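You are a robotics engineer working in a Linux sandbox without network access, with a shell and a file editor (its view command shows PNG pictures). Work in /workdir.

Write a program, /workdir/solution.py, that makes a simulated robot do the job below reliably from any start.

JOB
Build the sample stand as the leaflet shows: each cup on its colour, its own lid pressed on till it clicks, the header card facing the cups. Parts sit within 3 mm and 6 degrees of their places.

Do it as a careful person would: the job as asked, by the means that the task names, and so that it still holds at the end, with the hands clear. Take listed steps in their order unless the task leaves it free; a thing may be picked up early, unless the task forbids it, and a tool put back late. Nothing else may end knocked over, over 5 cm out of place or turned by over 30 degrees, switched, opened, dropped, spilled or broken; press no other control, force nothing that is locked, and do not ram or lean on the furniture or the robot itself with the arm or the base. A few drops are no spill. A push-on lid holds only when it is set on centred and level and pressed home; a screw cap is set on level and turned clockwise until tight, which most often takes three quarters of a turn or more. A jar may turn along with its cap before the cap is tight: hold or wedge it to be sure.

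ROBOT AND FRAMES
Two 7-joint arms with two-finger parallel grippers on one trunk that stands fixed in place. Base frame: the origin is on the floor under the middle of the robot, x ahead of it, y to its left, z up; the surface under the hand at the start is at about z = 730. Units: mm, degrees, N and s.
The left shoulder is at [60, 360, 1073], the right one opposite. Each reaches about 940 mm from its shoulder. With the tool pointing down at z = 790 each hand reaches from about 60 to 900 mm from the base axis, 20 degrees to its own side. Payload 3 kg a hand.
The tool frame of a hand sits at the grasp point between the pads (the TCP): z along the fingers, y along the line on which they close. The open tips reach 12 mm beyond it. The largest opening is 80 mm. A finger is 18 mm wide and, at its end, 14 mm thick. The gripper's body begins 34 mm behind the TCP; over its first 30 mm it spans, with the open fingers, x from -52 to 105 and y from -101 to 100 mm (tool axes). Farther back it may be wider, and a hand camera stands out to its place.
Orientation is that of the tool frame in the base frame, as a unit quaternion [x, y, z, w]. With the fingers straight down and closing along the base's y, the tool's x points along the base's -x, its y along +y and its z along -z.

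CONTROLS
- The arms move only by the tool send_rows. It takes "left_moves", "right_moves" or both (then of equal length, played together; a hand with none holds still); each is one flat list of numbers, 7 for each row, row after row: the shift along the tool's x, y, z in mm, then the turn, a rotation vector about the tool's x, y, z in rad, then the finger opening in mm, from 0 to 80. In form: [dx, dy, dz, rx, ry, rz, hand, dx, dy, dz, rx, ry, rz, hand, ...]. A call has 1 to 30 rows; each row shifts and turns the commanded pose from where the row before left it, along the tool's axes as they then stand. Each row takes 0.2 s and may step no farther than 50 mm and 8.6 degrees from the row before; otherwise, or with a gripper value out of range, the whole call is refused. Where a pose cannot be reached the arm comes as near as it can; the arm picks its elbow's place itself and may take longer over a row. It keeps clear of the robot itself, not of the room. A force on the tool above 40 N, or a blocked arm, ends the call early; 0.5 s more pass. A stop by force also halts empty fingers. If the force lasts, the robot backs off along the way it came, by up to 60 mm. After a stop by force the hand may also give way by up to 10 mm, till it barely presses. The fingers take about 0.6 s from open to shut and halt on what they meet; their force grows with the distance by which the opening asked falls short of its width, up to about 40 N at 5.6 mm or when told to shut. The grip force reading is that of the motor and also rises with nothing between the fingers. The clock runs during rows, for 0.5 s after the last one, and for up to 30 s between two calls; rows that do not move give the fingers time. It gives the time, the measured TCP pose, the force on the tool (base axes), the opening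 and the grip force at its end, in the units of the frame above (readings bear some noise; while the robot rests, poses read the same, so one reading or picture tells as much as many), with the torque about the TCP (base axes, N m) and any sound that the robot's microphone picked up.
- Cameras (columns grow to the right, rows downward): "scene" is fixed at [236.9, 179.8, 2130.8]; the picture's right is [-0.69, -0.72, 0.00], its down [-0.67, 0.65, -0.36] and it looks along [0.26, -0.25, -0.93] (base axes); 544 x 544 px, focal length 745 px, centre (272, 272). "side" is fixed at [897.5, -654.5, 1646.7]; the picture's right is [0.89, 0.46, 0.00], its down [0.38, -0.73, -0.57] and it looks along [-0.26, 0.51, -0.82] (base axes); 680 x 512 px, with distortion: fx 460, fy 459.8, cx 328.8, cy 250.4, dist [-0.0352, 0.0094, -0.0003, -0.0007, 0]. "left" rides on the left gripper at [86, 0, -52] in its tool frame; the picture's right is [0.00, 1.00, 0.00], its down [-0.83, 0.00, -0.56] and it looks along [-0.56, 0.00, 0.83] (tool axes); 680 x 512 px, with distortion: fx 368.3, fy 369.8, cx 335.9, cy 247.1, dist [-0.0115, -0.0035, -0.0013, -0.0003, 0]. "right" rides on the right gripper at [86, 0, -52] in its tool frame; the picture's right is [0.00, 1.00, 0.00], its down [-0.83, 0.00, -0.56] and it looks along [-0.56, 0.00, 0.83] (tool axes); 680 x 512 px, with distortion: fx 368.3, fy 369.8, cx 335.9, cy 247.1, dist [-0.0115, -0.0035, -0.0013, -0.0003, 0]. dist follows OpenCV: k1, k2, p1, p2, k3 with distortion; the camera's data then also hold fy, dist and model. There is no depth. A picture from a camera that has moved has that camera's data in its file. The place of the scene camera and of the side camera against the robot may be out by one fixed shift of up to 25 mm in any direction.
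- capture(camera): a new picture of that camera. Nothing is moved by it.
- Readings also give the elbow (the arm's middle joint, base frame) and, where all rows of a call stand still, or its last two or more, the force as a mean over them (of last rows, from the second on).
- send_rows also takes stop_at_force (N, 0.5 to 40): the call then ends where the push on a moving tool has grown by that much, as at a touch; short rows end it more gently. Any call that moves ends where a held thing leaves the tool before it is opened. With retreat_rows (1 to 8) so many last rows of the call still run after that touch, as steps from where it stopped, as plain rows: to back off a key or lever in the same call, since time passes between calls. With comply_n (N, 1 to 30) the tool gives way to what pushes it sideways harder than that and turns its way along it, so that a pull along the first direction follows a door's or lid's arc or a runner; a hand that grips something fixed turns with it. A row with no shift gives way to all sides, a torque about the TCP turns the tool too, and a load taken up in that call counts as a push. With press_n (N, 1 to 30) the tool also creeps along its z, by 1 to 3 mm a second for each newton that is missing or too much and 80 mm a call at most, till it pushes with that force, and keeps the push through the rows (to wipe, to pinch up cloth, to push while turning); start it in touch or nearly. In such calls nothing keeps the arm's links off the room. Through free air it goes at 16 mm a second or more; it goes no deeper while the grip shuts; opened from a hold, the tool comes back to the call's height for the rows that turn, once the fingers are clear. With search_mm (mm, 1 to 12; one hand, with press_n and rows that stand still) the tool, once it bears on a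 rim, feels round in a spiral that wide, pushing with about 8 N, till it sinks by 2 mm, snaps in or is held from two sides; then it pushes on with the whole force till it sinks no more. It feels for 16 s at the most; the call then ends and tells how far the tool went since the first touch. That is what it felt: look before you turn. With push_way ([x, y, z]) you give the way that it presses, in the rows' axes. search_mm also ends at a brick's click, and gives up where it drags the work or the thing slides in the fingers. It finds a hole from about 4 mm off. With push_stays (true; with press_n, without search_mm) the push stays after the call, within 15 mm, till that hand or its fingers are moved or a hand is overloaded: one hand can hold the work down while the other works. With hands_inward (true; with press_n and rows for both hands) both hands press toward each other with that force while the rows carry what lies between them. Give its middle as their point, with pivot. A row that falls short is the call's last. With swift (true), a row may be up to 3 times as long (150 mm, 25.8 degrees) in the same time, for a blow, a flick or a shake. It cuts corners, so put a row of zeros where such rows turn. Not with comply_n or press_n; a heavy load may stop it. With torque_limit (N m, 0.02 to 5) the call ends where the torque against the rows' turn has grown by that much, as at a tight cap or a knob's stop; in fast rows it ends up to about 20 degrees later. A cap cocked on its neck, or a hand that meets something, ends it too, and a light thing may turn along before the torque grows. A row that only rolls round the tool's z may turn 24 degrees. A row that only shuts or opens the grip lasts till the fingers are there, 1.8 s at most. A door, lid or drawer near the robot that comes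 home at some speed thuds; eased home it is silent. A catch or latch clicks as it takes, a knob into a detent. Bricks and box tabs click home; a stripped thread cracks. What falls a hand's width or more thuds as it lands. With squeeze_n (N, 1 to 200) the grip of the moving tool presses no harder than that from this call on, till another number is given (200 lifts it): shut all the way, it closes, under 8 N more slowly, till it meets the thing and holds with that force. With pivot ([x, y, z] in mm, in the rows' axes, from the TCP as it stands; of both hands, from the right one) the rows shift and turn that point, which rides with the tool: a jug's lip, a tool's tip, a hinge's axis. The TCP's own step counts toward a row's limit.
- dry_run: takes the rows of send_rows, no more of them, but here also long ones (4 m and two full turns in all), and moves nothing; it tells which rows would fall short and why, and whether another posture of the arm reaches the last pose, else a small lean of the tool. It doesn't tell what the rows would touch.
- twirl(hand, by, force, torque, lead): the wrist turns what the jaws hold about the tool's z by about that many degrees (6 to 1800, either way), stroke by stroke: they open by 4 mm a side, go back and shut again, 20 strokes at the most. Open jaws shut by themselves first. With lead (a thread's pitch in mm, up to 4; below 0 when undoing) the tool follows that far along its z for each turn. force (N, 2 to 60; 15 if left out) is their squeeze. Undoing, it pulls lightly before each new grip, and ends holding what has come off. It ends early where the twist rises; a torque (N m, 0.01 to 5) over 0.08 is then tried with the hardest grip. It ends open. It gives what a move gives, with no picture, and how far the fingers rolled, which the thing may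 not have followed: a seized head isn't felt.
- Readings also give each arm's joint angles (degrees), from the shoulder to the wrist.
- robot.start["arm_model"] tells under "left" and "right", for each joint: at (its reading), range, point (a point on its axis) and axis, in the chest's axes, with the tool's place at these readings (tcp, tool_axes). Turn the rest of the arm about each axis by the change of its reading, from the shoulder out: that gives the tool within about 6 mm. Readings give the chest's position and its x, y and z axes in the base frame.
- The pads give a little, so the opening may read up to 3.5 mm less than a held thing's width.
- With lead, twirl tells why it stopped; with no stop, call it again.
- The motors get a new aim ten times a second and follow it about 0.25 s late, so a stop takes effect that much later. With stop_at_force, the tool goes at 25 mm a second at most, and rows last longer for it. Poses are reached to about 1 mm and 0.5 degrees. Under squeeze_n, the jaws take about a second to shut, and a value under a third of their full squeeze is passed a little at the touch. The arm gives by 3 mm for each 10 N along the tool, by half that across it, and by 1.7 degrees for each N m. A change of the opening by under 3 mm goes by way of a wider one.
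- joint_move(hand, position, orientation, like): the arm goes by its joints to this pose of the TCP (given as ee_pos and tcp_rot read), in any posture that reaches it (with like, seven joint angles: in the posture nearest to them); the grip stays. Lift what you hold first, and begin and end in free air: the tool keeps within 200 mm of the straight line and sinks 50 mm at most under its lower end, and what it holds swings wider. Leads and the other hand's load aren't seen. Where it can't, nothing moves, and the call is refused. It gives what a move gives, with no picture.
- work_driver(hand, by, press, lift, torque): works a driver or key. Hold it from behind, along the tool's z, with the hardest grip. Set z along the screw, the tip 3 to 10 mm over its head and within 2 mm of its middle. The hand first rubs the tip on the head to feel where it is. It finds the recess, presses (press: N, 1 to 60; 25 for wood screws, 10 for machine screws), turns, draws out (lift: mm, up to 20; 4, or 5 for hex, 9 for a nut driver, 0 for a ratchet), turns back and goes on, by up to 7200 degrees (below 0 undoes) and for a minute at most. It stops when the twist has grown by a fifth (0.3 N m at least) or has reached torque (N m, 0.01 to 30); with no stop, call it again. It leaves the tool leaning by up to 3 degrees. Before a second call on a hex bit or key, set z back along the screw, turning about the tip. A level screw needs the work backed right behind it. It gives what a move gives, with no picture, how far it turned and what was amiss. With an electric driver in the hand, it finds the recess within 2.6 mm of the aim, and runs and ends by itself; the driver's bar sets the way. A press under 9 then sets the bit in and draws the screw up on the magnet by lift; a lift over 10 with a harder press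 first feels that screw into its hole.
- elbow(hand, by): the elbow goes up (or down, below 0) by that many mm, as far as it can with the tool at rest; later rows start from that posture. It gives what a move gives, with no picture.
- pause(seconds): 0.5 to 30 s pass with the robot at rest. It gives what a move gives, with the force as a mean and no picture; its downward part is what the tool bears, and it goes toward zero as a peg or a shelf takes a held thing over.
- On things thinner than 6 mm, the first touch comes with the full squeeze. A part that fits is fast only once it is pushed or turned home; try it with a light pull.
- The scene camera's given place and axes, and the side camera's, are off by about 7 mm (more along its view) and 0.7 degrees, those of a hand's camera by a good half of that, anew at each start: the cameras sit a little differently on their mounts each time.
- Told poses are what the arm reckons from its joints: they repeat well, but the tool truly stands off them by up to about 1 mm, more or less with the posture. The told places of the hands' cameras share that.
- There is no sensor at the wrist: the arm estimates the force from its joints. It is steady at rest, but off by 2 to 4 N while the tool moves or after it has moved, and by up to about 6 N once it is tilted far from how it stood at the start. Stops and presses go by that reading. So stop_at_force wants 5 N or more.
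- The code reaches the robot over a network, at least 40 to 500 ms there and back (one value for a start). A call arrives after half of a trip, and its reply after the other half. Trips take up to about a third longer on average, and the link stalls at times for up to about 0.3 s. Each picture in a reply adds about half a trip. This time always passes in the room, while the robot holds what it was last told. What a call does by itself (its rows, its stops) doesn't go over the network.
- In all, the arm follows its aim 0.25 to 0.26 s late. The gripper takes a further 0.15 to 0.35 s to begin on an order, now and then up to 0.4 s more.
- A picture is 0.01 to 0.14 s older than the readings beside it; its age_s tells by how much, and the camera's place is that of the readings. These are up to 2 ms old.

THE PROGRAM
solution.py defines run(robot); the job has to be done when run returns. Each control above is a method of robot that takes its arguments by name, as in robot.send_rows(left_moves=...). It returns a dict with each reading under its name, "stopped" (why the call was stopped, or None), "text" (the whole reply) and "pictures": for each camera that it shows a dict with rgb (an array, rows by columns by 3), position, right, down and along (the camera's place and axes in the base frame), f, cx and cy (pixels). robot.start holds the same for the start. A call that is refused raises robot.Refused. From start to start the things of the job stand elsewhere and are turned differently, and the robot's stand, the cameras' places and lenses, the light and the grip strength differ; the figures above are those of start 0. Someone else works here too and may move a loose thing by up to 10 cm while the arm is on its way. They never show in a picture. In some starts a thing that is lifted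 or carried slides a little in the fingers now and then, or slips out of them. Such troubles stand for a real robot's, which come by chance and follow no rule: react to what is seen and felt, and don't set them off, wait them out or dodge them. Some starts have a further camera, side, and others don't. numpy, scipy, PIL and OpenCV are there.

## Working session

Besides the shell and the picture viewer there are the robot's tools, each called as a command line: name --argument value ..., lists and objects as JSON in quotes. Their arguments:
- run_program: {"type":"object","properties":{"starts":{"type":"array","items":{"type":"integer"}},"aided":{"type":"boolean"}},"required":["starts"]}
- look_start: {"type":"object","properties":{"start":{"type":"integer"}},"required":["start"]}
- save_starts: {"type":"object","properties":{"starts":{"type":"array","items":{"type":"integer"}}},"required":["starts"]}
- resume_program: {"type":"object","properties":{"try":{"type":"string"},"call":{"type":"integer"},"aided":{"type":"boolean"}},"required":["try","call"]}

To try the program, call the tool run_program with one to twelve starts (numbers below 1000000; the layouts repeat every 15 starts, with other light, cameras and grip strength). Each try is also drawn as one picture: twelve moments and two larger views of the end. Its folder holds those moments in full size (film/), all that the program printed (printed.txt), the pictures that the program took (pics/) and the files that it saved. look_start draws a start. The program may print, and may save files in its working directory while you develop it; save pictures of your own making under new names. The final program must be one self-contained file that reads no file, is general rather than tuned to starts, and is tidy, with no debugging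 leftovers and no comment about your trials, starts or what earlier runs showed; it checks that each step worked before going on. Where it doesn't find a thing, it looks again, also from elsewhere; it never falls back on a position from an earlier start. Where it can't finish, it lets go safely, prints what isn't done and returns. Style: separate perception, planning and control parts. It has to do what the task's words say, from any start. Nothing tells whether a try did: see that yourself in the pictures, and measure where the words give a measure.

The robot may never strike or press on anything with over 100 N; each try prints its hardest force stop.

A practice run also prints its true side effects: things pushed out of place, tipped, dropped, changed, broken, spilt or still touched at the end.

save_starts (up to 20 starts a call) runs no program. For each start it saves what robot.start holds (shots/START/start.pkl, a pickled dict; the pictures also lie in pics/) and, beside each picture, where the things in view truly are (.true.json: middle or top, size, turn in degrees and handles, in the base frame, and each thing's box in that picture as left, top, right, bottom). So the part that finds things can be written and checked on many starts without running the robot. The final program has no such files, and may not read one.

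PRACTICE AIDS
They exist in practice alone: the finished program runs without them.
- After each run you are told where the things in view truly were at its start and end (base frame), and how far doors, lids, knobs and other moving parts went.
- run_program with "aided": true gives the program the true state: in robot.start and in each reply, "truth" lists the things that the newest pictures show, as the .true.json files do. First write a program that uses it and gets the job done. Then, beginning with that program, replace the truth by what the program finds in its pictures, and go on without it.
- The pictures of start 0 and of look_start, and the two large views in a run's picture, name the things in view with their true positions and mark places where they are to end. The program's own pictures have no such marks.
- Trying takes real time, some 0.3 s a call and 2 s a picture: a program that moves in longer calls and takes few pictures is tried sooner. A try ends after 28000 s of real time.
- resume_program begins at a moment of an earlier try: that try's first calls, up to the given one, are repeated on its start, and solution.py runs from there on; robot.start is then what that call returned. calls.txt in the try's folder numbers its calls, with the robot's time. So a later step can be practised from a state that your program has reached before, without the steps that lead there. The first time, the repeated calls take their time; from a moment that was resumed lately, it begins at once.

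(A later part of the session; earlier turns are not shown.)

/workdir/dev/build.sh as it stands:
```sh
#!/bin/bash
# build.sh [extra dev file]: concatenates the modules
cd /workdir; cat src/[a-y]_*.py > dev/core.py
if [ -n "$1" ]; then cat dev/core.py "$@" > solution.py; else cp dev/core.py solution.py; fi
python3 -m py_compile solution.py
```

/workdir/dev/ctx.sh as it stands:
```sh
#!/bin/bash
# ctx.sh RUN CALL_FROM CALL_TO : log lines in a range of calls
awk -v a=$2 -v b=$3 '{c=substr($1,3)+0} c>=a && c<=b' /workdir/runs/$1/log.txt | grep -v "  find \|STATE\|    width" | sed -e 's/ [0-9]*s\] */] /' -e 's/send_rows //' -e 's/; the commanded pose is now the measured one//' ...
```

run_program --starts '[17,24,18,8,13,21]'

```text
start 17: the program ran to its end; ended at 1745 s after 918 calls; force stops 0; side effects: none; picture: runs/043_start17/film.png
truly, at the start (base frame, mm): sample stand base middle [589.0, 65.0, 741.0], turned -90.0 degrees; holed shelf middle [697.0, 74.0, 734.0], turned -93.0 degrees; wooden upright middle [469.0, 208.0, 758.0], turned 114.0 degrees; dark cross peg middle [419.0, 80.0, 734.0], turned -69.0 degrees; wooden upright middle [756.0, 309.0, 758.0], turned 41.0 degrees; dark cross peg middle [516.0, -223.0, 734.0], turned -82.0 degrees; header card middle [816.0, -211.0, 793.0], turned -101.0 degrees; yellow sample cup middle [370.0, 185.0, 751.0], turned -3.0 degrees; green sample cup middle [679.0, 475.0, 753.0], turned -168.0 degrees; red sample cup middle [477.0, 428.0, 755.0], turned -26.0 degrees; blue sample cup middle [659.0, 347.0, 758.0], turned -58.0 degrees; black sample cup middle [853.0, 412.0, 762.0], turned 28.0 degrees; yellow cup lid middle [757.0, -310.0, 737.0], turned -84.0 degrees; green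 cup lid middle [602.0, -290.0, 737.0], turned -21.0 degrees; red cup lid middle [671.0, -193.0, 737.0], turned 73.0 degrees; blue cup lid middle [363.0, -53.0, 737.0], turned 76.0 degrees
truly, at the end (base frame, mm): sample stand base middle [589.0, 65.0, 741.0], turned -90.0 degrees; holed shelf middle [582.0, 65.0, 772.0], turned -90.0 degrees; wooden upright middle [582.0, -110.0, 768.0], turned -90.0 degrees; dark cross peg middle [582.0, 241.0, 781.0], turned 90.0 degrees; wooden upright middle [582.0, 242.0, 768.0], turned 90.0 degrees; dark cross peg middle [582.0, -110.0, 781.0], turned 90.0 degrees; header card middle [623.0, 65.0, 797.0], turned -90.0 degrees; yellow sample cup middle [582.0, 197.0, 773.0], turned 5.0 degrees; green sample cup middle [582.0, 139.0, 775.0], turned -167.0 degrees; red sample cup middle [582.0, 76.0, 777.0], turned -41.0 degrees; blue sample cup middle [582.0, 10.0, 780.0], turned -55.0 degrees; black sample cup middle [582.0, -59.0, 784.0], turned -3.0 degrees; yellow cup lid middle [582.0, 197.0, 797.0], turned 5.0 degrees; green cup lid middle [582.0, 139.0, 802.0], turned 40.0 degrees; red cup lid middle [582.0, 76.0, 805.0], turned 75.0 degrees; blue cup lid middle [582.0, 10.0, 811.0], turned 76.0 degrees
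[c138] Trouble: the peg has swung in the fingers.
[c258] DROP peg [-20. -19.   0.]
[c262] Trouble: dropped for practice.
[c420] DROP yellow cup [10. 13.  0.]
[c424] Trouble: dropped for practice.
[c732] DROP red lid [  3. -11.   0.]
[c736] Trouble: dropped for practice.
[c918] The stand is built.

start 24: the program ran to its end; ended at 1911 s after 994 calls; force stops 3, the hardest at 61 N; side effects: none; picture: runs/043_start24/film.png
truly, at the start (base frame, mm): sample stand base middle [613.0, 61.0, 741.0], turned -92.0 degrees; holed shelf middle [712.0, 65.0, 734.0], turned -90.0 degrees; wooden upright middle [780.0, 113.0, 758.0], turned -146.0 degrees; dark cross peg middle [726.0, -176.0, 734.0], turned -179.0 degrees; wooden upright middle [507.0, 161.0, 758.0], turned 85.0 degrees; dark cross peg middle [501.0, -48.0, 734.0], turned -118.0 degrees; header card middle [842.0, -241.0, 793.0], turned -88.0 degrees; yellow sample cup middle [803.0, 435.0, 751.0], turned -156.0 degrees; green sample cup middle [500.0, 275.0, 753.0], turned 36.0 degrees; red sample cup middle [787.0, 329.0, 755.0], turned -24.0 degrees; blue sample cup middle [599.0, 397.0, 758.0], turned -74.0 degrees; black sample cup middle [695.0, 333.0, 762.0], turned 125.0 degrees; yellow cup lid middle [474.0, -139.0, 737.0], turned 72.0 degrees; green cup lid middle [489.0, -277.0, 737.0], turned -99.0 degrees; red cup lid middle [633.0, -204.0, 737.0], turned 83.0 degrees; blue cup lid middle [737.0, -266.0, 737.0], turned 53.0 degrees
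truly, at the end (base frame, mm): sample stand base middle [661.0, 57.0, 741.0], turned -102.0 degrees; holed shelf middle [654.0, 58.0, 772.0], turned -102.0 degrees; wooden upright middle [691.0, 231.0, 768.0], turned 78.0 degrees; dark cross peg middle [619.0, -114.0, 781.0], turned 79.0 degrees; wooden upright middle [616.0, -113.0, 768.0], turned 78.0 degrees; dark cross peg middle [697.0, 229.0, 781.0], turned -102.0 degrees; header card middle [842.0, -241.0, 793.0], turned -88.0 degrees; yellow sample cup middle [803.0, 435.0, 751.0], turned -156.0 degrees; green sample cup middle [500.0, 275.0, 753.0], turned 36.0 degrees; red sample cup middle [787.0, 329.0, 755.0], turned -24.0 degrees; blue sample cup middle [599.0, 397.0, 758.0], turned -74.0 degrees; black sample cup middle [695.0, 333.0, 762.0], turned 125.0 degrees; yellow cup lid middle [474.0, -139.0, 737.0], turned 72.0 degrees; green cup lid middle [489.0, -277.0, 737.0], turned -99.0 degrees; red cup lid middle [633.0, -204.0, 737.0], turned 83.0 degrees; blue cup lid middle [737.0, -266.0, 737.0], turned 53.0 degrees
[c94] DROP upright [ 8. 15.  0.]
[c98] Trouble: dropped for practice.
[c312] Trouble: the peg has not stayed in its place.
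[c386] Trouble: the fingers missed the peg.
[c463] Trouble: the left arm was stopped in row 8 (left hand): the force on the tool passed its l
[c554] Trouble: the stand is not where it was.
[c664] Trouble: the shelf is not to be seen.
[c787] Trouble: the peg is not to be seen.
[c891] Trouble: no hand can take the peg to its place.
[c990] Trouble: the peg is not to be seen.
[c994] Not in place: peg, yellow cup, green cup, red cup, blue cup, black cup, yellow lid, green

start 18: the program ran to its end; ended at 1646 s after 1039 calls; force stops 0; side effects: none; picture: runs/043_start18/film.png
truly, at the start (base frame, mm): sample stand base middle [452.0, -13.0, 741.0], turned 38.0 degrees; holed shelf middle [712.0, -85.0, 734.0], turned -90.0 degrees; wooden upright middle [572.0, 215.0, 758.0], turned 72.0 degrees; dark cross peg middle [650.0, -223.0, 734.0], turned -164.0 degrees; wooden upright middle [778.0, 227.0, 758.0], turned -130.0 degrees; dark cross peg middle [695.0, -331.0, 734.0], turned 6.0 degrees; header card middle [879.0, -357.0, 793.0], turned -120.0 degrees; yellow sample cup middle [866.0, 247.0, 751.0], turned 37.0 degrees; green sample cup middle [695.0, 166.0, 753.0], turned -137.0 degrees; red sample cup middle [788.0, 79.0, 755.0], turned -168.0 degrees; blue sample cup middle [661.0, 270.0, 758.0], turned 51.0 degrees; black sample cup middle [480.0, 229.0, 762.0], turned 129.0 degrees; yellow cup lid middle [454.0, -283.0, 737.0], turned 89.0 degrees; green cup lid middle [665.0, -462.0, 737.0], turned 79.0 degrees; red cup lid middle [512.0, -460.0, 737.0], turned 46.0 degrees; blue cup lid middle [767.0, -334.0, 737.0], turned -66.0 degrees
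truly, at the end (base frame, mm): sample stand base middle [451.0, -13.0, 741.0], turned 38.0 degrees; holed shelf middle [456.0, -17.0, 772.0], turned 38.0 degrees; wooden upright middle [318.0, -127.0, 768.0], turned 38.0 degrees; dark cross peg middle [318.0, -126.0, 781.0], turned -142.0 degrees; wooden upright middle [594.0, 92.0, 768.0], turned -142.0 degrees; dark cross peg middle [594.0, 92.0, 781.0], turned -37.0 degrees; header card middle [879.0, -357.0, 793.0], turned -120.0 degrees; yellow sample cup middle [352.0, -99.0, 773.0], turned 19.0 degrees; green sample cup middle [398.0, -62.0, 775.0], turned 16.0 degrees; red sample cup middle [447.0, -24.0, 777.0], turned -168.0 degrees; blue sample cup middle [500.0, 17.0, 780.0], turned 29.0 degrees; black sample cup middle [554.0, 60.0, 784.0], turned 121.0 degrees; yellow cup lid middle [352.0, -99.0, 797.0], turned 127.0 degrees; green cup lid middle [398.0, -62.0, 802.0], turned -153.0 degrees; red cup lid middle [447.0, -24.0, 805.0], turned 105.0 degrees; blue cup lid middle [402.0, 127.0, 737.0], turned -87.0 degrees
[c180] DROP peg [18. -7.  0.]
[c184] Trouble: dropped for practice.
[c399] DROP green cup [-9. 16.  0.]
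[c403] Trouble: dropped for practice.
[c666] DROP blue lid [-18.  10.   0.]
[c670] Trouble: dropped for practice.
[c748] Trouble: the blue lid is not where it was.
[c819] Trouble: the blue lid is not where it was.
[c891] Trouble: the blue lid is not where it was.
[c963] Trouble: the blue lid is not where it was.
[c1035] Trouble: the blue lid is not where it was.
[c1039] Not in place: blue lid, black lid, card.

start 8: the program ran to its end; ended at 1603 s after 933 calls; force stops 0; side effects: none; picture: runs/043_start8/film.png
truly, at the start (base frame, mm): sample stand base middle [589.0, 15.0, 741.0], turned -90.0 degrees; holed shelf middle [703.0, -22.0, 734.0], turned -90.0 degrees; wooden upright middle [781.0, 161.0, 758.0], turned -78.0 degrees; dark cross peg middle [782.0, 91.0, 734.0], turned -96.0 degrees; wooden upright middle [658.0, 367.0, 758.0], turned 100.0 degrees; dark cross peg middle [778.0, -195.0, 734.0], turned 178.0 degrees; header card middle [881.0, -260.0, 793.0], turned -85.0 degrees; yellow sample cup middle [645.0, 269.0, 751.0], turned -175.0 degrees; green sample cup middle [431.0, -6.0, 753.0], turned 155.0 degrees; red sample cup middle [863.0, 345.0, 755.0], turned -24.0 degrees; blue sample cup middle [462.0, 263.0, 758.0], turned -75.0 degrees; black sample cup middle [545.0, 422.0, 762.0], turned -43.0 degrees; yellow cup lid middle [459.0, -282.0, 737.0], turned -125.0 degrees; green cup lid middle [747.0, -324.0, 737.0], turned 67.0 degrees; red cup lid middle [428.0, -196.0, 737.0], turned -117.0 degrees; blue cup lid middle [630.0, -346.0, 737.0], turned 89.0 degrees
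truly, at the end (base frame, mm): sample stand base middle [589.0, 15.0, 741.0], turned -90.0 degrees; holed shelf middle [583.0, 15.0, 772.0], turned -90.0 degrees; wooden upright middle [582.0, 191.0, 768.0], turned 90.0 degrees; dark cross peg middle [583.0, -161.0, 781.0], turned 91.0 degrees; wooden upright middle [582.0, -161.0, 768.0], turned 90.0 degrees; dark cross peg middle [581.0, 190.0, 781.0], turned 90.0 degrees; header card middle [389.0, -521.0, 788.0], turned 180.0 degrees; yellow sample cup middle [583.0, 147.0, 773.0], turned -174.0 degrees; green sample cup middle [583.0, 89.0, 775.0], turned -142.0 degrees; red sample cup middle [583.0, 27.0, 777.0], turned -54.0 degrees; blue sample cup middle [583.0, -40.0, 780.0], turned -61.0 degrees; black sample cup middle [583.0, -110.0, 784.0], turned -29.0 degrees; yellow cup lid middle [583.0, 147.0, 797.0], turned -67.0 degrees; green cup lid middle [583.0, 89.0, 802.0], turned 96.0 degrees; red cup lid middle [583.0, 27.0, 805.0], turned -71.0 degrees; blue cup lid middle [583.0, -40.0, 811.0], turned 65.0 degrees
[c67] DROP upright [-23.  -4.   0.]
[c71] Trouble: dropped for practice.
[c351] DROP green cup [  8. -23.   0.]
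[c355] Trouble: dropped for practice.
[c660] DROP blue lid [-19. -22.   0.]
[c664] Trouble: dropped for practice.
[c797] Trouble: the card has swung in the fingers.
[c827] Trouble: the holder of the card is out of reach.
[c849] Trouble: the holder of the card is out of reach.
[c874] Trouble: the holder of the card is out of reach.
[c896] Trouble: the holder of the card is out of reach.
[c918] Trouble: the holder of the card is out of reach.
[c933] Not in place: card.

start 13: the program ran to its end; ended at 1542 s after 962 calls; force stops 0; side effects: none; picture: runs/043_start13/film.png
truly, at the start (base frame, mm): sample stand base middle [598.0, -102.0, 741.0], turned -85.0 degrees; holed shelf middle [712.0, -85.0, 734.0], turned -90.0 degrees; wooden upright middle [633.0, 283.0, 758.0], turned -149.0 degrees; dark cross peg middle [752.0, -319.0, 734.0], turned -46.0 degrees; wooden upright middle [799.0, -39.0, 758.0], turned -47.0 degrees; dark cross peg middle [789.0, -254.0, 734.0], turned 127.0 degrees; header card middle [877.0, -358.0, 793.0], turned -87.0 degrees; yellow sample cup middle [561.0, 238.0, 751.0], turned -127.0 degrees; green sample cup middle [451.0, -64.0, 753.0], turned 86.0 degrees; red sample cup middle [719.0, 290.0, 755.0], turned -108.0 degrees; blue sample cup middle [437.0, 162.0, 758.0], turned 128.0 degrees; black sample cup middle [695.0, 180.0, 762.0], turned 161.0 degrees; yellow cup lid middle [368.0, -167.0, 737.0], turned 56.0 degrees; green cup lid middle [739.0, -402.0, 737.0], turned 13.0 degrees; red cup lid middle [646.0, -390.0, 737.0], turned 62.0 degrees; blue cup lid middle [399.0, -288.0, 737.0], turned 150.0 degrees
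truly, at the end (base frame, mm): sample stand base middle [598.0, -102.0, 741.0], turned -85.0 degrees; holed shelf middle [592.0, -103.0, 772.0], turned -85.0 degrees; wooden upright middle [576.0, 73.0, 768.0], turned -85.0 degrees; dark cross peg middle [608.0, -279.0, 781.0], turned -85.0 degrees; wooden upright middle [606.0, -278.0, 768.0], turned -85.0 degrees; dark cross peg middle [577.0, 72.0, 781.0], turned 95.0 degrees; header card middle [632.0, -100.0, 797.0], turned -85.0 degrees; yellow sample cup middle [581.0, 29.0, 773.0], turned -122.0 degrees; green sample cup middle [586.0, -29.0, 775.0], turned 62.0 degrees; red sample cup middle [591.0, -92.0, 777.0], turned -170.0 degrees; blue sample cup middle [596.0, -158.0, 780.0], turned 116.0 degrees; black sample cup middle [603.0, -227.0, 784.0], turned 136.0 degrees; yellow cup lid middle [581.0, 29.0, 797.0], turned 91.0 degrees; green cup lid middle [586.0, -29.0, 802.0], turned 17.0 degrees; red cup lid middle [591.0, -92.0, 805.0], turned 22.0 degrees; blue cup lid middle [596.0, -158.0, 811.0], turned -127.0 degrees
[c129] DROP upright [ 18. -12.   0.]
[c133] Trouble: dropped for practice.
[c399] Trouble: the red cup is not where it was.
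[c482] DROP red cup [  6. -13.   0.]
[c486] Trouble: dropped for practice.
[c773] DROP blue lid [-5. 17.  0.]
[c777] Trouble: dropped for practice.
[c962] The stand is built.

start 21: the program ran to its end; ended at 2010 s after 1262 calls; force stops 1, the hardest at 40 N; side effects: none; picture: runs/043_start21/film.png
truly, at the start (base frame, mm): sample stand base middle [586.0, -40.0, 741.0], turned -91.0 degrees; holed shelf middle [712.0, -35.0, 734.0], turned -90.0 degrees; wooden upright middle [703.0, 219.0, 758.0], turned -178.0 degrees; dark cross peg middle [928.0, -304.0, 734.0], turned -31.0 degrees; wooden upright middle [776.0, 47.0, 758.0], turned 177.0 degrees; dark cross peg middle [681.0, -385.0, 734.0], turned 124.0 degrees; header card middle [829.0, -329.0, 793.0], turned -81.0 degrees; yellow sample cup middle [796.0, 199.0, 751.0], turned 168.0 degrees; green sample cup middle [643.0, 223.0, 753.0], turned 88.0 degrees; red sample cup middle [664.0, 333.0, 755.0], turned -150.0 degrees; blue sample cup middle [424.0, 168.0, 758.0], turned 15.0 degrees; black sample cup middle [549.0, 277.0, 762.0], turned 77.0 degrees; yellow cup lid middle [455.0, 0.0, 737.0], turned -48.0 degrees; green cup lid middle [633.0, -306.0, 737.0], turned -91.0 degrees; red cup lid middle [789.0, -39.0, 737.0], turned -168.0 degrees; blue cup lid middle [533.0, -310.0, 737.0], turned -109.0 degrees
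truly, at the end (base frame, mm): sample stand base middle [585.0, -40.0, 741.0], turned -91.0 degrees; holed shelf middle [579.0, -39.0, 772.0], turned -90.0 degrees; wooden upright middle [580.0, 137.0, 768.0], turned 89.0 degrees; dark cross peg middle [581.0, 137.0, 781.0], turned -90.0 degrees; wooden upright middle [577.0, -215.0, 768.0], turned 89.0 degrees; dark cross peg middle [575.0, -215.0, 781.0], turned -91.0 degrees; header card middle [620.0, -41.0, 797.0], turned -91.0 degrees; yellow sample cup middle [580.0, 92.0, 773.0], turned 106.0 degrees; green sample cup middle [580.0, 35.0, 775.0], turned 98.0 degrees; red sample cup middle [579.0, -28.0, 777.0], turned 179.0 degrees; blue sample cup middle [579.0, -95.0, 780.0], turned -134.0 degrees; black sample cup middle [578.0, -164.0, 784.0], turned 65.0 degrees; yellow cup lid middle [580.0, 92.0, 797.0], turned -140.0 degrees; green cup lid middle [580.0, 35.0, 802.0], turned -93.0 degrees; red cup lid middle [579.0, -28.0, 805.0], turned -123.0 degrees; blue cup lid middle [579.0, -95.0, 811.0], turned -133.0 degrees
[c92] DROP upright [15. 16.  0.]
[c96] Trouble: dropped for practice.
[c205] Trouble: the shelf is not in the fingers as it was taken.
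[c440] Trouble: the green cup is not where it was.
[c571] Trouble: the blue cup is not in the fingers as it was taken.
[c694] DROP black cup [-17.  23.   0.]
[c698] Trouble: dropped for practice.
[c812] DROP yellow lid [-0. 13.  0.]
[c816] Trouble: dropped for practice.
[c918] Trouble: the yellow lid is not to be seen.
[c1104] Trouble: the fingers missed the blue lid.
[c1262] The stand is built.
```

```bash
cd /workdir; dev/ctx.sh 043_start24 268 316 150; echo ...; dev/ctx.sh 043_start24 372 390 150 | grep -v "find [^p]"; echo ...; dev/ctx.sh 043_start24 440 470 190 | grep -v "find [^p]"
```

```text
[c268 p64] hand peg agree 0.94/97 moved [ 0.27 0.02 -0.04 0.03 0.55 0.1 ]
[c271 p65] hand peg agree 0.82/96 moved [ 0.1 -0.02 -0.09 -0.02 0.08 0.08]
[c271 p65] follow stand agree 0.96/81 moved [-0.43 -0.36 0.05 -0. -0. 0.1 ]
[c271 p65] see upright agree 0.50/20 moved [-0.02 0. 0. -0. 0. -0. ]
[c275 p65] settle [-0.84 0.19 0.27 0.14 0.13 -0.25]
[c276 p65] feel short -1.05 F [ 0.4 1. -0.7]
[c277 p66] hand peg agree 0.76/54 moved [-0.18 0.04 0.14 -0.02 0.74 0.13]
[c277 p66] follow stand agree 0.92/270 moved [ 0.1 0.25 -0.17 -0.01 0.01 0.01]
[c278 p67] hand peg agree 0.79/53 moved [-0.1 -0.02 0.15 -0.02 -0.02 0.02]
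[c278 p67] follow stand agree 0.89/275 moved [ 0.11 -0.04 -0. -0.01 0.01 -0.01]
[c278 p67] misfit peg 1.16 [0.61 0.9 0.07 0.83 0.02 0.11]
[c282 p68] follow stand agree 0.93/378 moved [ 0.09 -0.06 0.2 -0. -0. -0.03]
[c282 p68] see peg agree 0.87/76 moved [-0.21 -0.17 -0.12 0.36 -0.04 -0.26]
[c282 p68] see peg agree 0.91/76 moved [ 0.31 0.81 -0.17 0.32 -0.08 -0.05]
[c282 p68] misfit peg 0.92 [ 0.31 0.81 -0.17 0.32 -0.08 -0.05]
[c282 p68] see peg agree 0.82/78 moved [-0. -0.01 -0. -0. 0. -0.03]
[c285 p68] TAKE peg left cost 8.8 at [521. -59. 743.] lean 0 roll 76 w 8.8 28 [-26.8, -27.1, 1.8, 154.0, 0.7, 53.2, -25.6]
[c288 p69] see peg agree 0.83/157 moved [ 0.02 -0.29 -0.06 0. 0. -0.17]
[c290 p69] settle [-0.14 0.31 0.49 0.09 -0.24 -0.01]
[c291 p69] feel short 0.01 F [1. 1.4 1.8]
[c293 p69] shut 8.5 19.8
[c295 p70] hand peg agree 0.52/126 moved [ 0.25 0.36 -0.51 -0.1 -0.18 0.34]
[c295 p70] lifted peg 8.5 19.4
[c298 p71] hand peg agree 0.66/125 moved [ 0.2 -0.1 -0.5 -0.07 -0.19 0.35]
[c301 p72] hand peg agree 0.72/126 moved [ 0.09 -0.19 0.98 0.21 1.01 -0.04]
[c301 p72] follow stand agree 0.92/144 moved [-0.35 0.44 0.14 0. 0. 0.04]
[c301 p72] see upright agree 0.80/30 moved [ 0. -0. -0. 0. -0. 0.]
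[c303 p72] settle [ 0.27 -0.56 0.13 -0.08 0.26 0.44]
[c304 p72] feel short -0.24 F [-1.5 0.4 0.1]
[c305 p73] hand peg agree 0.66/56 moved [ 0.29 -0.04 1.03 0.04 0.66 -0.23]
[c305 p73] follow stand agree 0.83/302 moved [ 0.25 -0.12 -0.3 0.01 -0.01 -0.07]
[c306 p74] hand peg agree 0.75/80 moved [ 4.18 0.09 -2.25 0.07 -1.85 -0.06]
[c306 p74] follow stand agree 0.83/293 moved [ 0.11 0.04 -0.03 0.01 -0. 0. ]
[c306 p74] misfit peg 4.89 [-0.72 4.58 0.7 -0.89 0.01 0. ]
[c310 p75] follow stand agree 0.89/496 moved [-0.07 0.17 0.06 -0. -0. 0.01]
[c310 p75] see peg agree 0.78/93 moved [-0.1 -0.56 0. 0.11 -0.14 0.37]
[c310 p75] see peg agree 0.60/91 moved [-1.06 2.35 -0.09 -0.04 0.19 0.49]
[c310 p75] misfit peg 4.5 [-0.89 4.17 0.65 -0.78 -0.13 0.37]
[c312 p76] see peg agree 0.82/187 moved [-0.02 -0.22 -0.76 0.44 -0.04 0.29]
[c312 p76] see peg agree 0.64/158 moved [-1. 2.17 -0.5 -0.23 0.03 0.37]
[c312 p76] misfit peg 4.69 [-0.82 4.5 -0.11 -0.45 -0.03 0.28]
[c312 p76] Trouble: the peg has not stayed in its place.
[c312 p76] still held False
[c312 p76] still held False
[c312 p76] still held False
[c312 p76] still held False
...
[c375 p94] see peg agree 0.84/359 moved [-0.85 3.71 -0.65 0.08 -0.04 0.13]
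[c375 p94] see peg agree 0.86/319 moved [ 0.04 0.89 -0. 0.11 -0.06 0.2 ]
[c375 p94] see peg agree 0.87/336 moved [ 0. -0.01 0.02 0.09 -0.05 0.01]
[c375 p94] see peg agree 0.84/359 moved [-0.85 3.71 -0.65 0.08 -0.04 0.13]
[c375 p94] misfit peg 4.02 [-0.83 3.85 -0.73 0.2 -0.12 0.21]
[c375 p94] see shelf agree 0.94/8649 moved [-0.12 -0.02 0.31 0.18 0.03 -0.04]
[c375 p94] see upright agree 0.80/1064 moved [ 0.09 0.02 -0.05 -0.08 0.26 -0.08]
[c375 p94] see upright agree 0.84/829 moved [ 0.02 0.03 -0.25 0.18 -0.04 -0. ]
[c375 p94] see peg agree 0.85/906 moved [-0.06 -0.29 -0.73 0.19 -0. 0.02]
[c378 p94] TAKE peg left cost 6.7 at [631. 235. 790.] lean 0 roll 55 w 8.8 23 [-42.2, -28.3, 17.0, 153.8, 9.9, 53.6, -32.7]
[c381 p95] see peg agree 0.89/73 moved [ 0.01 -0.13 -0.23 0. 0. 0.25]
[c383 p95] settle [0.14 0.31 0.82 0.41 0. 0.05]
[c384 p95] feel short 0.18 F [-1.2 1.8 1. ]
[c386 p95] shut 17.7 19.3
[c386 p95] Trouble: the fingers missed the peg.
[c386 p95] still held False
[c386 p95] still held False
[c386 p95] still held False
[c386 p95] still held False
...
[c446 p113] see peg agree 0.69/359 moved [-0.98 3.52 -0.56 0.05 0.01 0.13]
[c446 p113] see peg agree 0.87/358 moved [-0.12 0.93 0.11 0.02 -0.02 0.04]
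[c446 p113] see peg agree 0.87/362 moved [ 0.01 0.01 0.02 -0.02 -0.04 0.03]
[c446 p113] see peg agree 0.69/359 moved [-0.98 3.52 -0.56 0.05 0.01 0.13]
[c446 p113] misfit peg 4.09 [-0.98 3.91 -0.61 0.01 -0.07 0.07]
[c446 p113] see shelf agree 0.93/8656 moved [-0.08 -0.08 0.26 0.22 0.02 -0.05]
[c446 p113] see upright agree 0.80/1062 moved [ 0.42 0.09 -0.11 0.03 -0.01 -0.24]
[c446 p113] see upright agree 0.82/838 moved [ 0.09 -0.08 -0.21 0.08 0.09 0.24]
[c446 p113] see peg agree 0.87/894 moved [-0.1 -0.47 -0.72 0.24 0.22 0.08]
[c449 p113] TAKE peg left cost 6.2 at [585. 237. 790.] lean 0 roll -124 w 8.8 23 [-33.2, -27.2, 8.0, 154.1, 4.7, 52.7, -28.9]
[c452 p114] see peg agree 0.87/76 moved [ 0.06 -0.17 -0.16 0. 0. 0.2 ]
[c456 p114] settle [ 0.38 0.51 0.56 0.33 0.36 -0.14]
[c457 p114] feel short -0.05 F [1.1 1.7 0.3]
[c459 p114] shut 8.3 23.8
[c460 p114] BACK OUT peg
[c461 p115] hand peg agree 0.56/125 moved [ 0.57 0.2 -1.39 0.05 -0.88 0.34]
[c461 p115] lifted peg 8.3 23.5
[c463 p115] {} stopped in row 8 (left hand): the force on the tool passed its limit at 61 N (the readings are from after the stop)
[c463 p115] Trouble: the left arm was stopped in row 8 (left hand): the force on the tool passed its limit at 61 N (the readings are from after the stop).
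[c464 p115] still held True
[c465 p115] still held True
[c465 p115] BACK OUT peg
[c467 p115] {} stopped in row 2 (left hand): the force on the tool passed its limit at 61 N (the readings are from after the stop)
[c468 p115] still held True
[c468 p115] BACK OUT peg
[c470 p115] {} stopped in row 3 (left hand): the force on the tool passed its limit at 56 N (the readings are from after the stop)
```

```bash
cd /workdir/dev; python3 view.py 043_start24 70 72 73 74; cd ..; dev/ctx.sh 043_start17 125 140 150; echo; dev/ctx.sh 043_start8 770 830 170 | grep -v "find\|still held"
```

```text
[c127 p31] follow stand agree 0.99/481 moved [-0.11 -0.09 0.06 -0.01 0. 0.01]
[c127 p31] see shelf agree 0.98/457 moved [ 0.07 -0.07 -0.02 -0.09 -0.06 0.03]
[c127 p31] see shelf agree 0.98/458 moved [ 0.04 0.27 0.19 -0.04 -0.06 0.03]
[c127 p31] misfit shelf 0.56 [ 0.04 0.27 0.19 -0.04 -0.06 0.03]
[c127 p31] see shelf agree 0.97/459 moved [ 0.15 0.01 0. -0. -0. 0.04]
[c128 p31] TAKE peg left cost 2.7 at [441. 88. 743.] lean 0 roll 86 w 8.8 28 [-9.5, 35.5, 39.4, 115.5, -34.5, 40.5, -38.3]
[c131 p32] see peg agree 0.94/157 moved [-0.09 -0.52 0.06 0. -0. -0.06]
[c133 p32] settle [-0.02 0.19 -0.28 -0.11 -0.01 -0.04]
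[c134 p32] feel short -0.02 F [0.5 1.5 2.2]
[c136 p32] shut 8.3 16.9
[c138 p33] hand peg agree 0.74/97 moved [-0.69 0.21 -0.79 0.61 37.38 -0.23]
[c138 p33] Trouble: the peg has swung in the fingers.
[c139 p33] still held True
[c140 p33] still held True
[c140 p33] BACK OUT peg

[c770 p177] hand black lid agree 0.72/138 moved [-0.12 0.02 0.04 0.03 -0.17 -0. ]
[c773 p178] hand black lid agree 0.74/138 moved [ 0.01 0.05 -0.01 -0.03 0.02 -0. ]
[c773 p178] follow stand agree 0.67/713 moved [ 0.39 -0.33 0.4 -0.01 -0.01 0.09]
[c773 p178] see black cup agree 0.83/108 moved [-0.5 0.32 0. -0. 0. -0. ]
[c776 p178] settle [-0.11 -0.22 0.33 -0.05 -0.05 -0.07]
[c777 p178] {'stop_at_force': 5} stopped in row 5 (right hand): touch
[c777 p178] feel short 4.1 F [-0.3 -0.1 0.7]
[c778 p178] {'press_n': 14} heard: snap
[c778 p178] press 14 None [ 582.6 -109.4 821.8] F [-2. -1. 11.4] w 58.3
[c782 p179] follow stand agree 0.75/1165 moved [-0.3 0.47 -0.21 -0.01 0. -0.06]
[c782 p179] see black lid agree 0.72/153 moved [ 0.08 0.05 -0.5 0.05 0.15 -0. ]
[c782 p179] see black lid agree 0.72/153 moved [ 0.08 0.05 -0.5 0.05 0.15 -0. ]
[c782 p179] misfit black lid 0.59 [ 0.08 0.05 -0.5 0.05 0.15 -0. ]
[c782 p179] see black lid agree 0.66/153 moved [-0.21 -0. -0. -0. 0. 0. ]
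[c783 p179] TAKE card right cost 4.5 at [ 881. -260. 829.] lean 14 roll 43 w 5.0 22 TIP [-8.2, 25.7, 34.2, 120.2, -22.0, 40.4, -19.6]
[c786 p180] see card agree 0.93/302 moved [-0.29 -0.31 0.02 -0.22 0. 0.06]
[c788 p180] settle [-0.37 0.02 -0.23 0.16 0.09 -0.07]
[c789 p180] feel short -0.98 F [-0.2 0. 0.8]
[c792 p180] shut 4.6 29.1
[c794 p181] hand card agree 0.94/135 moved [ 0.01 -0.04 2.59 -0.07 -0.05 0.19]
[c794 p181] lifted card 4.6 29.5
[c797 p182] hand card agree 0.74/121 moved [-4.5 0.08 3.42 -0.37 29.87 0.05]
[c797 p182] Trouble: the card has swung in the fingers.
[c798 p182] BACK OUT card
[c827 p191] see shelf agree 0.97/2043 moved [-0.08 0.48 -0.01 -0.18 0.04 -0.08]
[c827 p191] see yellow cup agree 0.66/89 moved [-1.28 -0.86 -0.33 0.1 -0.03 -0. ]
[c827 p191] see green cup agree 0.87/104 moved [ 0.19 -0.29 0.39 -0.16 -0.03 -0. ]
[c827 p191] see red cup agree 0.91/87 moved [-0.1 -0.1 0.29 -0.03 -0.01 -0. ]
[c827 p191] see blue cup agree 0.95/144 moved [ 0.18 -0.13 0.4 -0.09 0.15 -0.02]
[c827 p191] see black cup agree 0.90/191 moved [ 0.03 -0.21 0.55 -0.1 0.17 -0.01]
[c827 p191] see upright agree 0.91/103 moved [ 0.61 0.27 0.05 -0.05 -0.08 -0.12]
[c827 p191] see upright agree 0.82/569 moved [ 0.3 -0.4 0.01 -0.28 -0.17 0.03]
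[c827 p191] see yellow lid agree 0.90/883 moved [-0.09 -1.34 -0.32 -0.2 0.04 -0.02]
[c827 p191] see green lid agree 0.88/737 moved [-0.2 0.2 -0.33 0.07 -0.15 -0.02]
[c827 p191] see red lid agree 0.85/663 moved [ 0.17 0.18 -0.37 -0.31 -0.28 -0. ]
[c827 p191] see blue lid agree 0.90/779 moved [ 0.16 -0.05 -0.6 0.29 -0.03 -0.05]
[c827 p191] see black lid agree 0.83/755 moved [-0.09 -0.19 -0.65 0.04 0.07 -0.05]
[c827 p191] see peg agree 0.92/497 moved [ 0.06 0.09 -0.71 -0.15 -0.16 0.08]
[c827 p191] see peg agree 0.91/282 moved [-0.45 1.6 -0.46 -0.42 -0.14 0.53]
[c827 p191] Trouble: the holder of the card is out of reach.
[c828 p191] BACK OUT card
```

View /tmp/v.png

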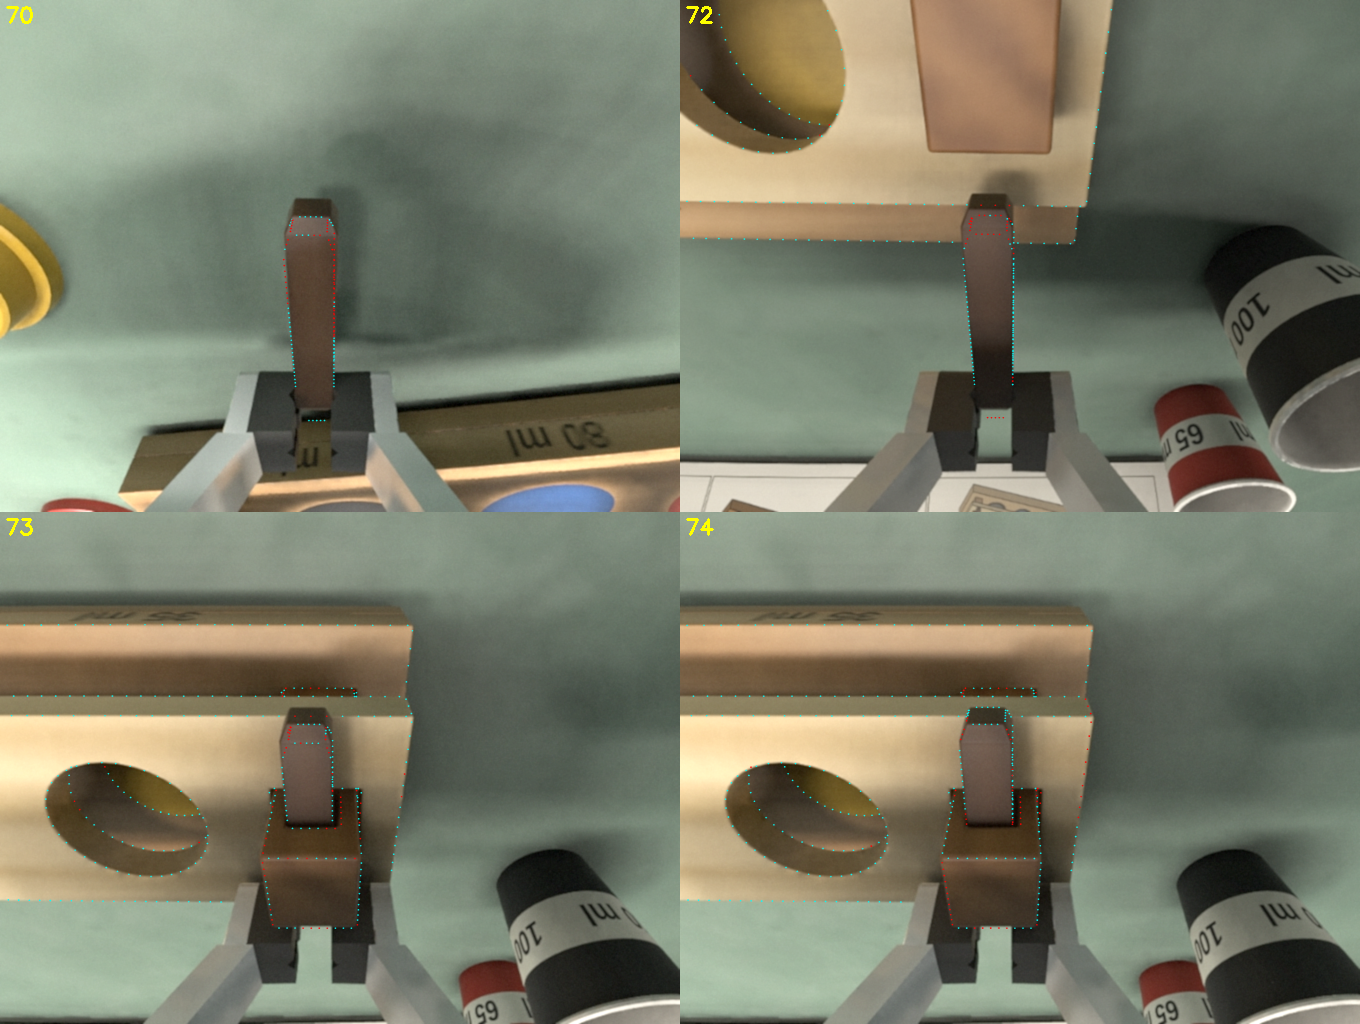

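```bash
cd /workdir; dev/build.sh; wc -l src/*.py solution.py; ls runs | tail -20
```

```text
   268 src/a_geom.py
   216 src/b_parts.py
   344 src/c_vision.py
   350 src/d_detect.py
   532 src/e_plan.py
   178 src/f_control.py
   482 src/g_job.py
   176 src/h_steps.py
  2546 solution.py
  5092 total
036_start13
037_start13
037_start26
038_start18
038_start25
039_start13
040_start17
040_start24
040_start25
040_start26
041_start17
041_start24
042_start13
042_start18
043_start13
043_start17
043_start18
043_start21
043_start24
043_start8
```

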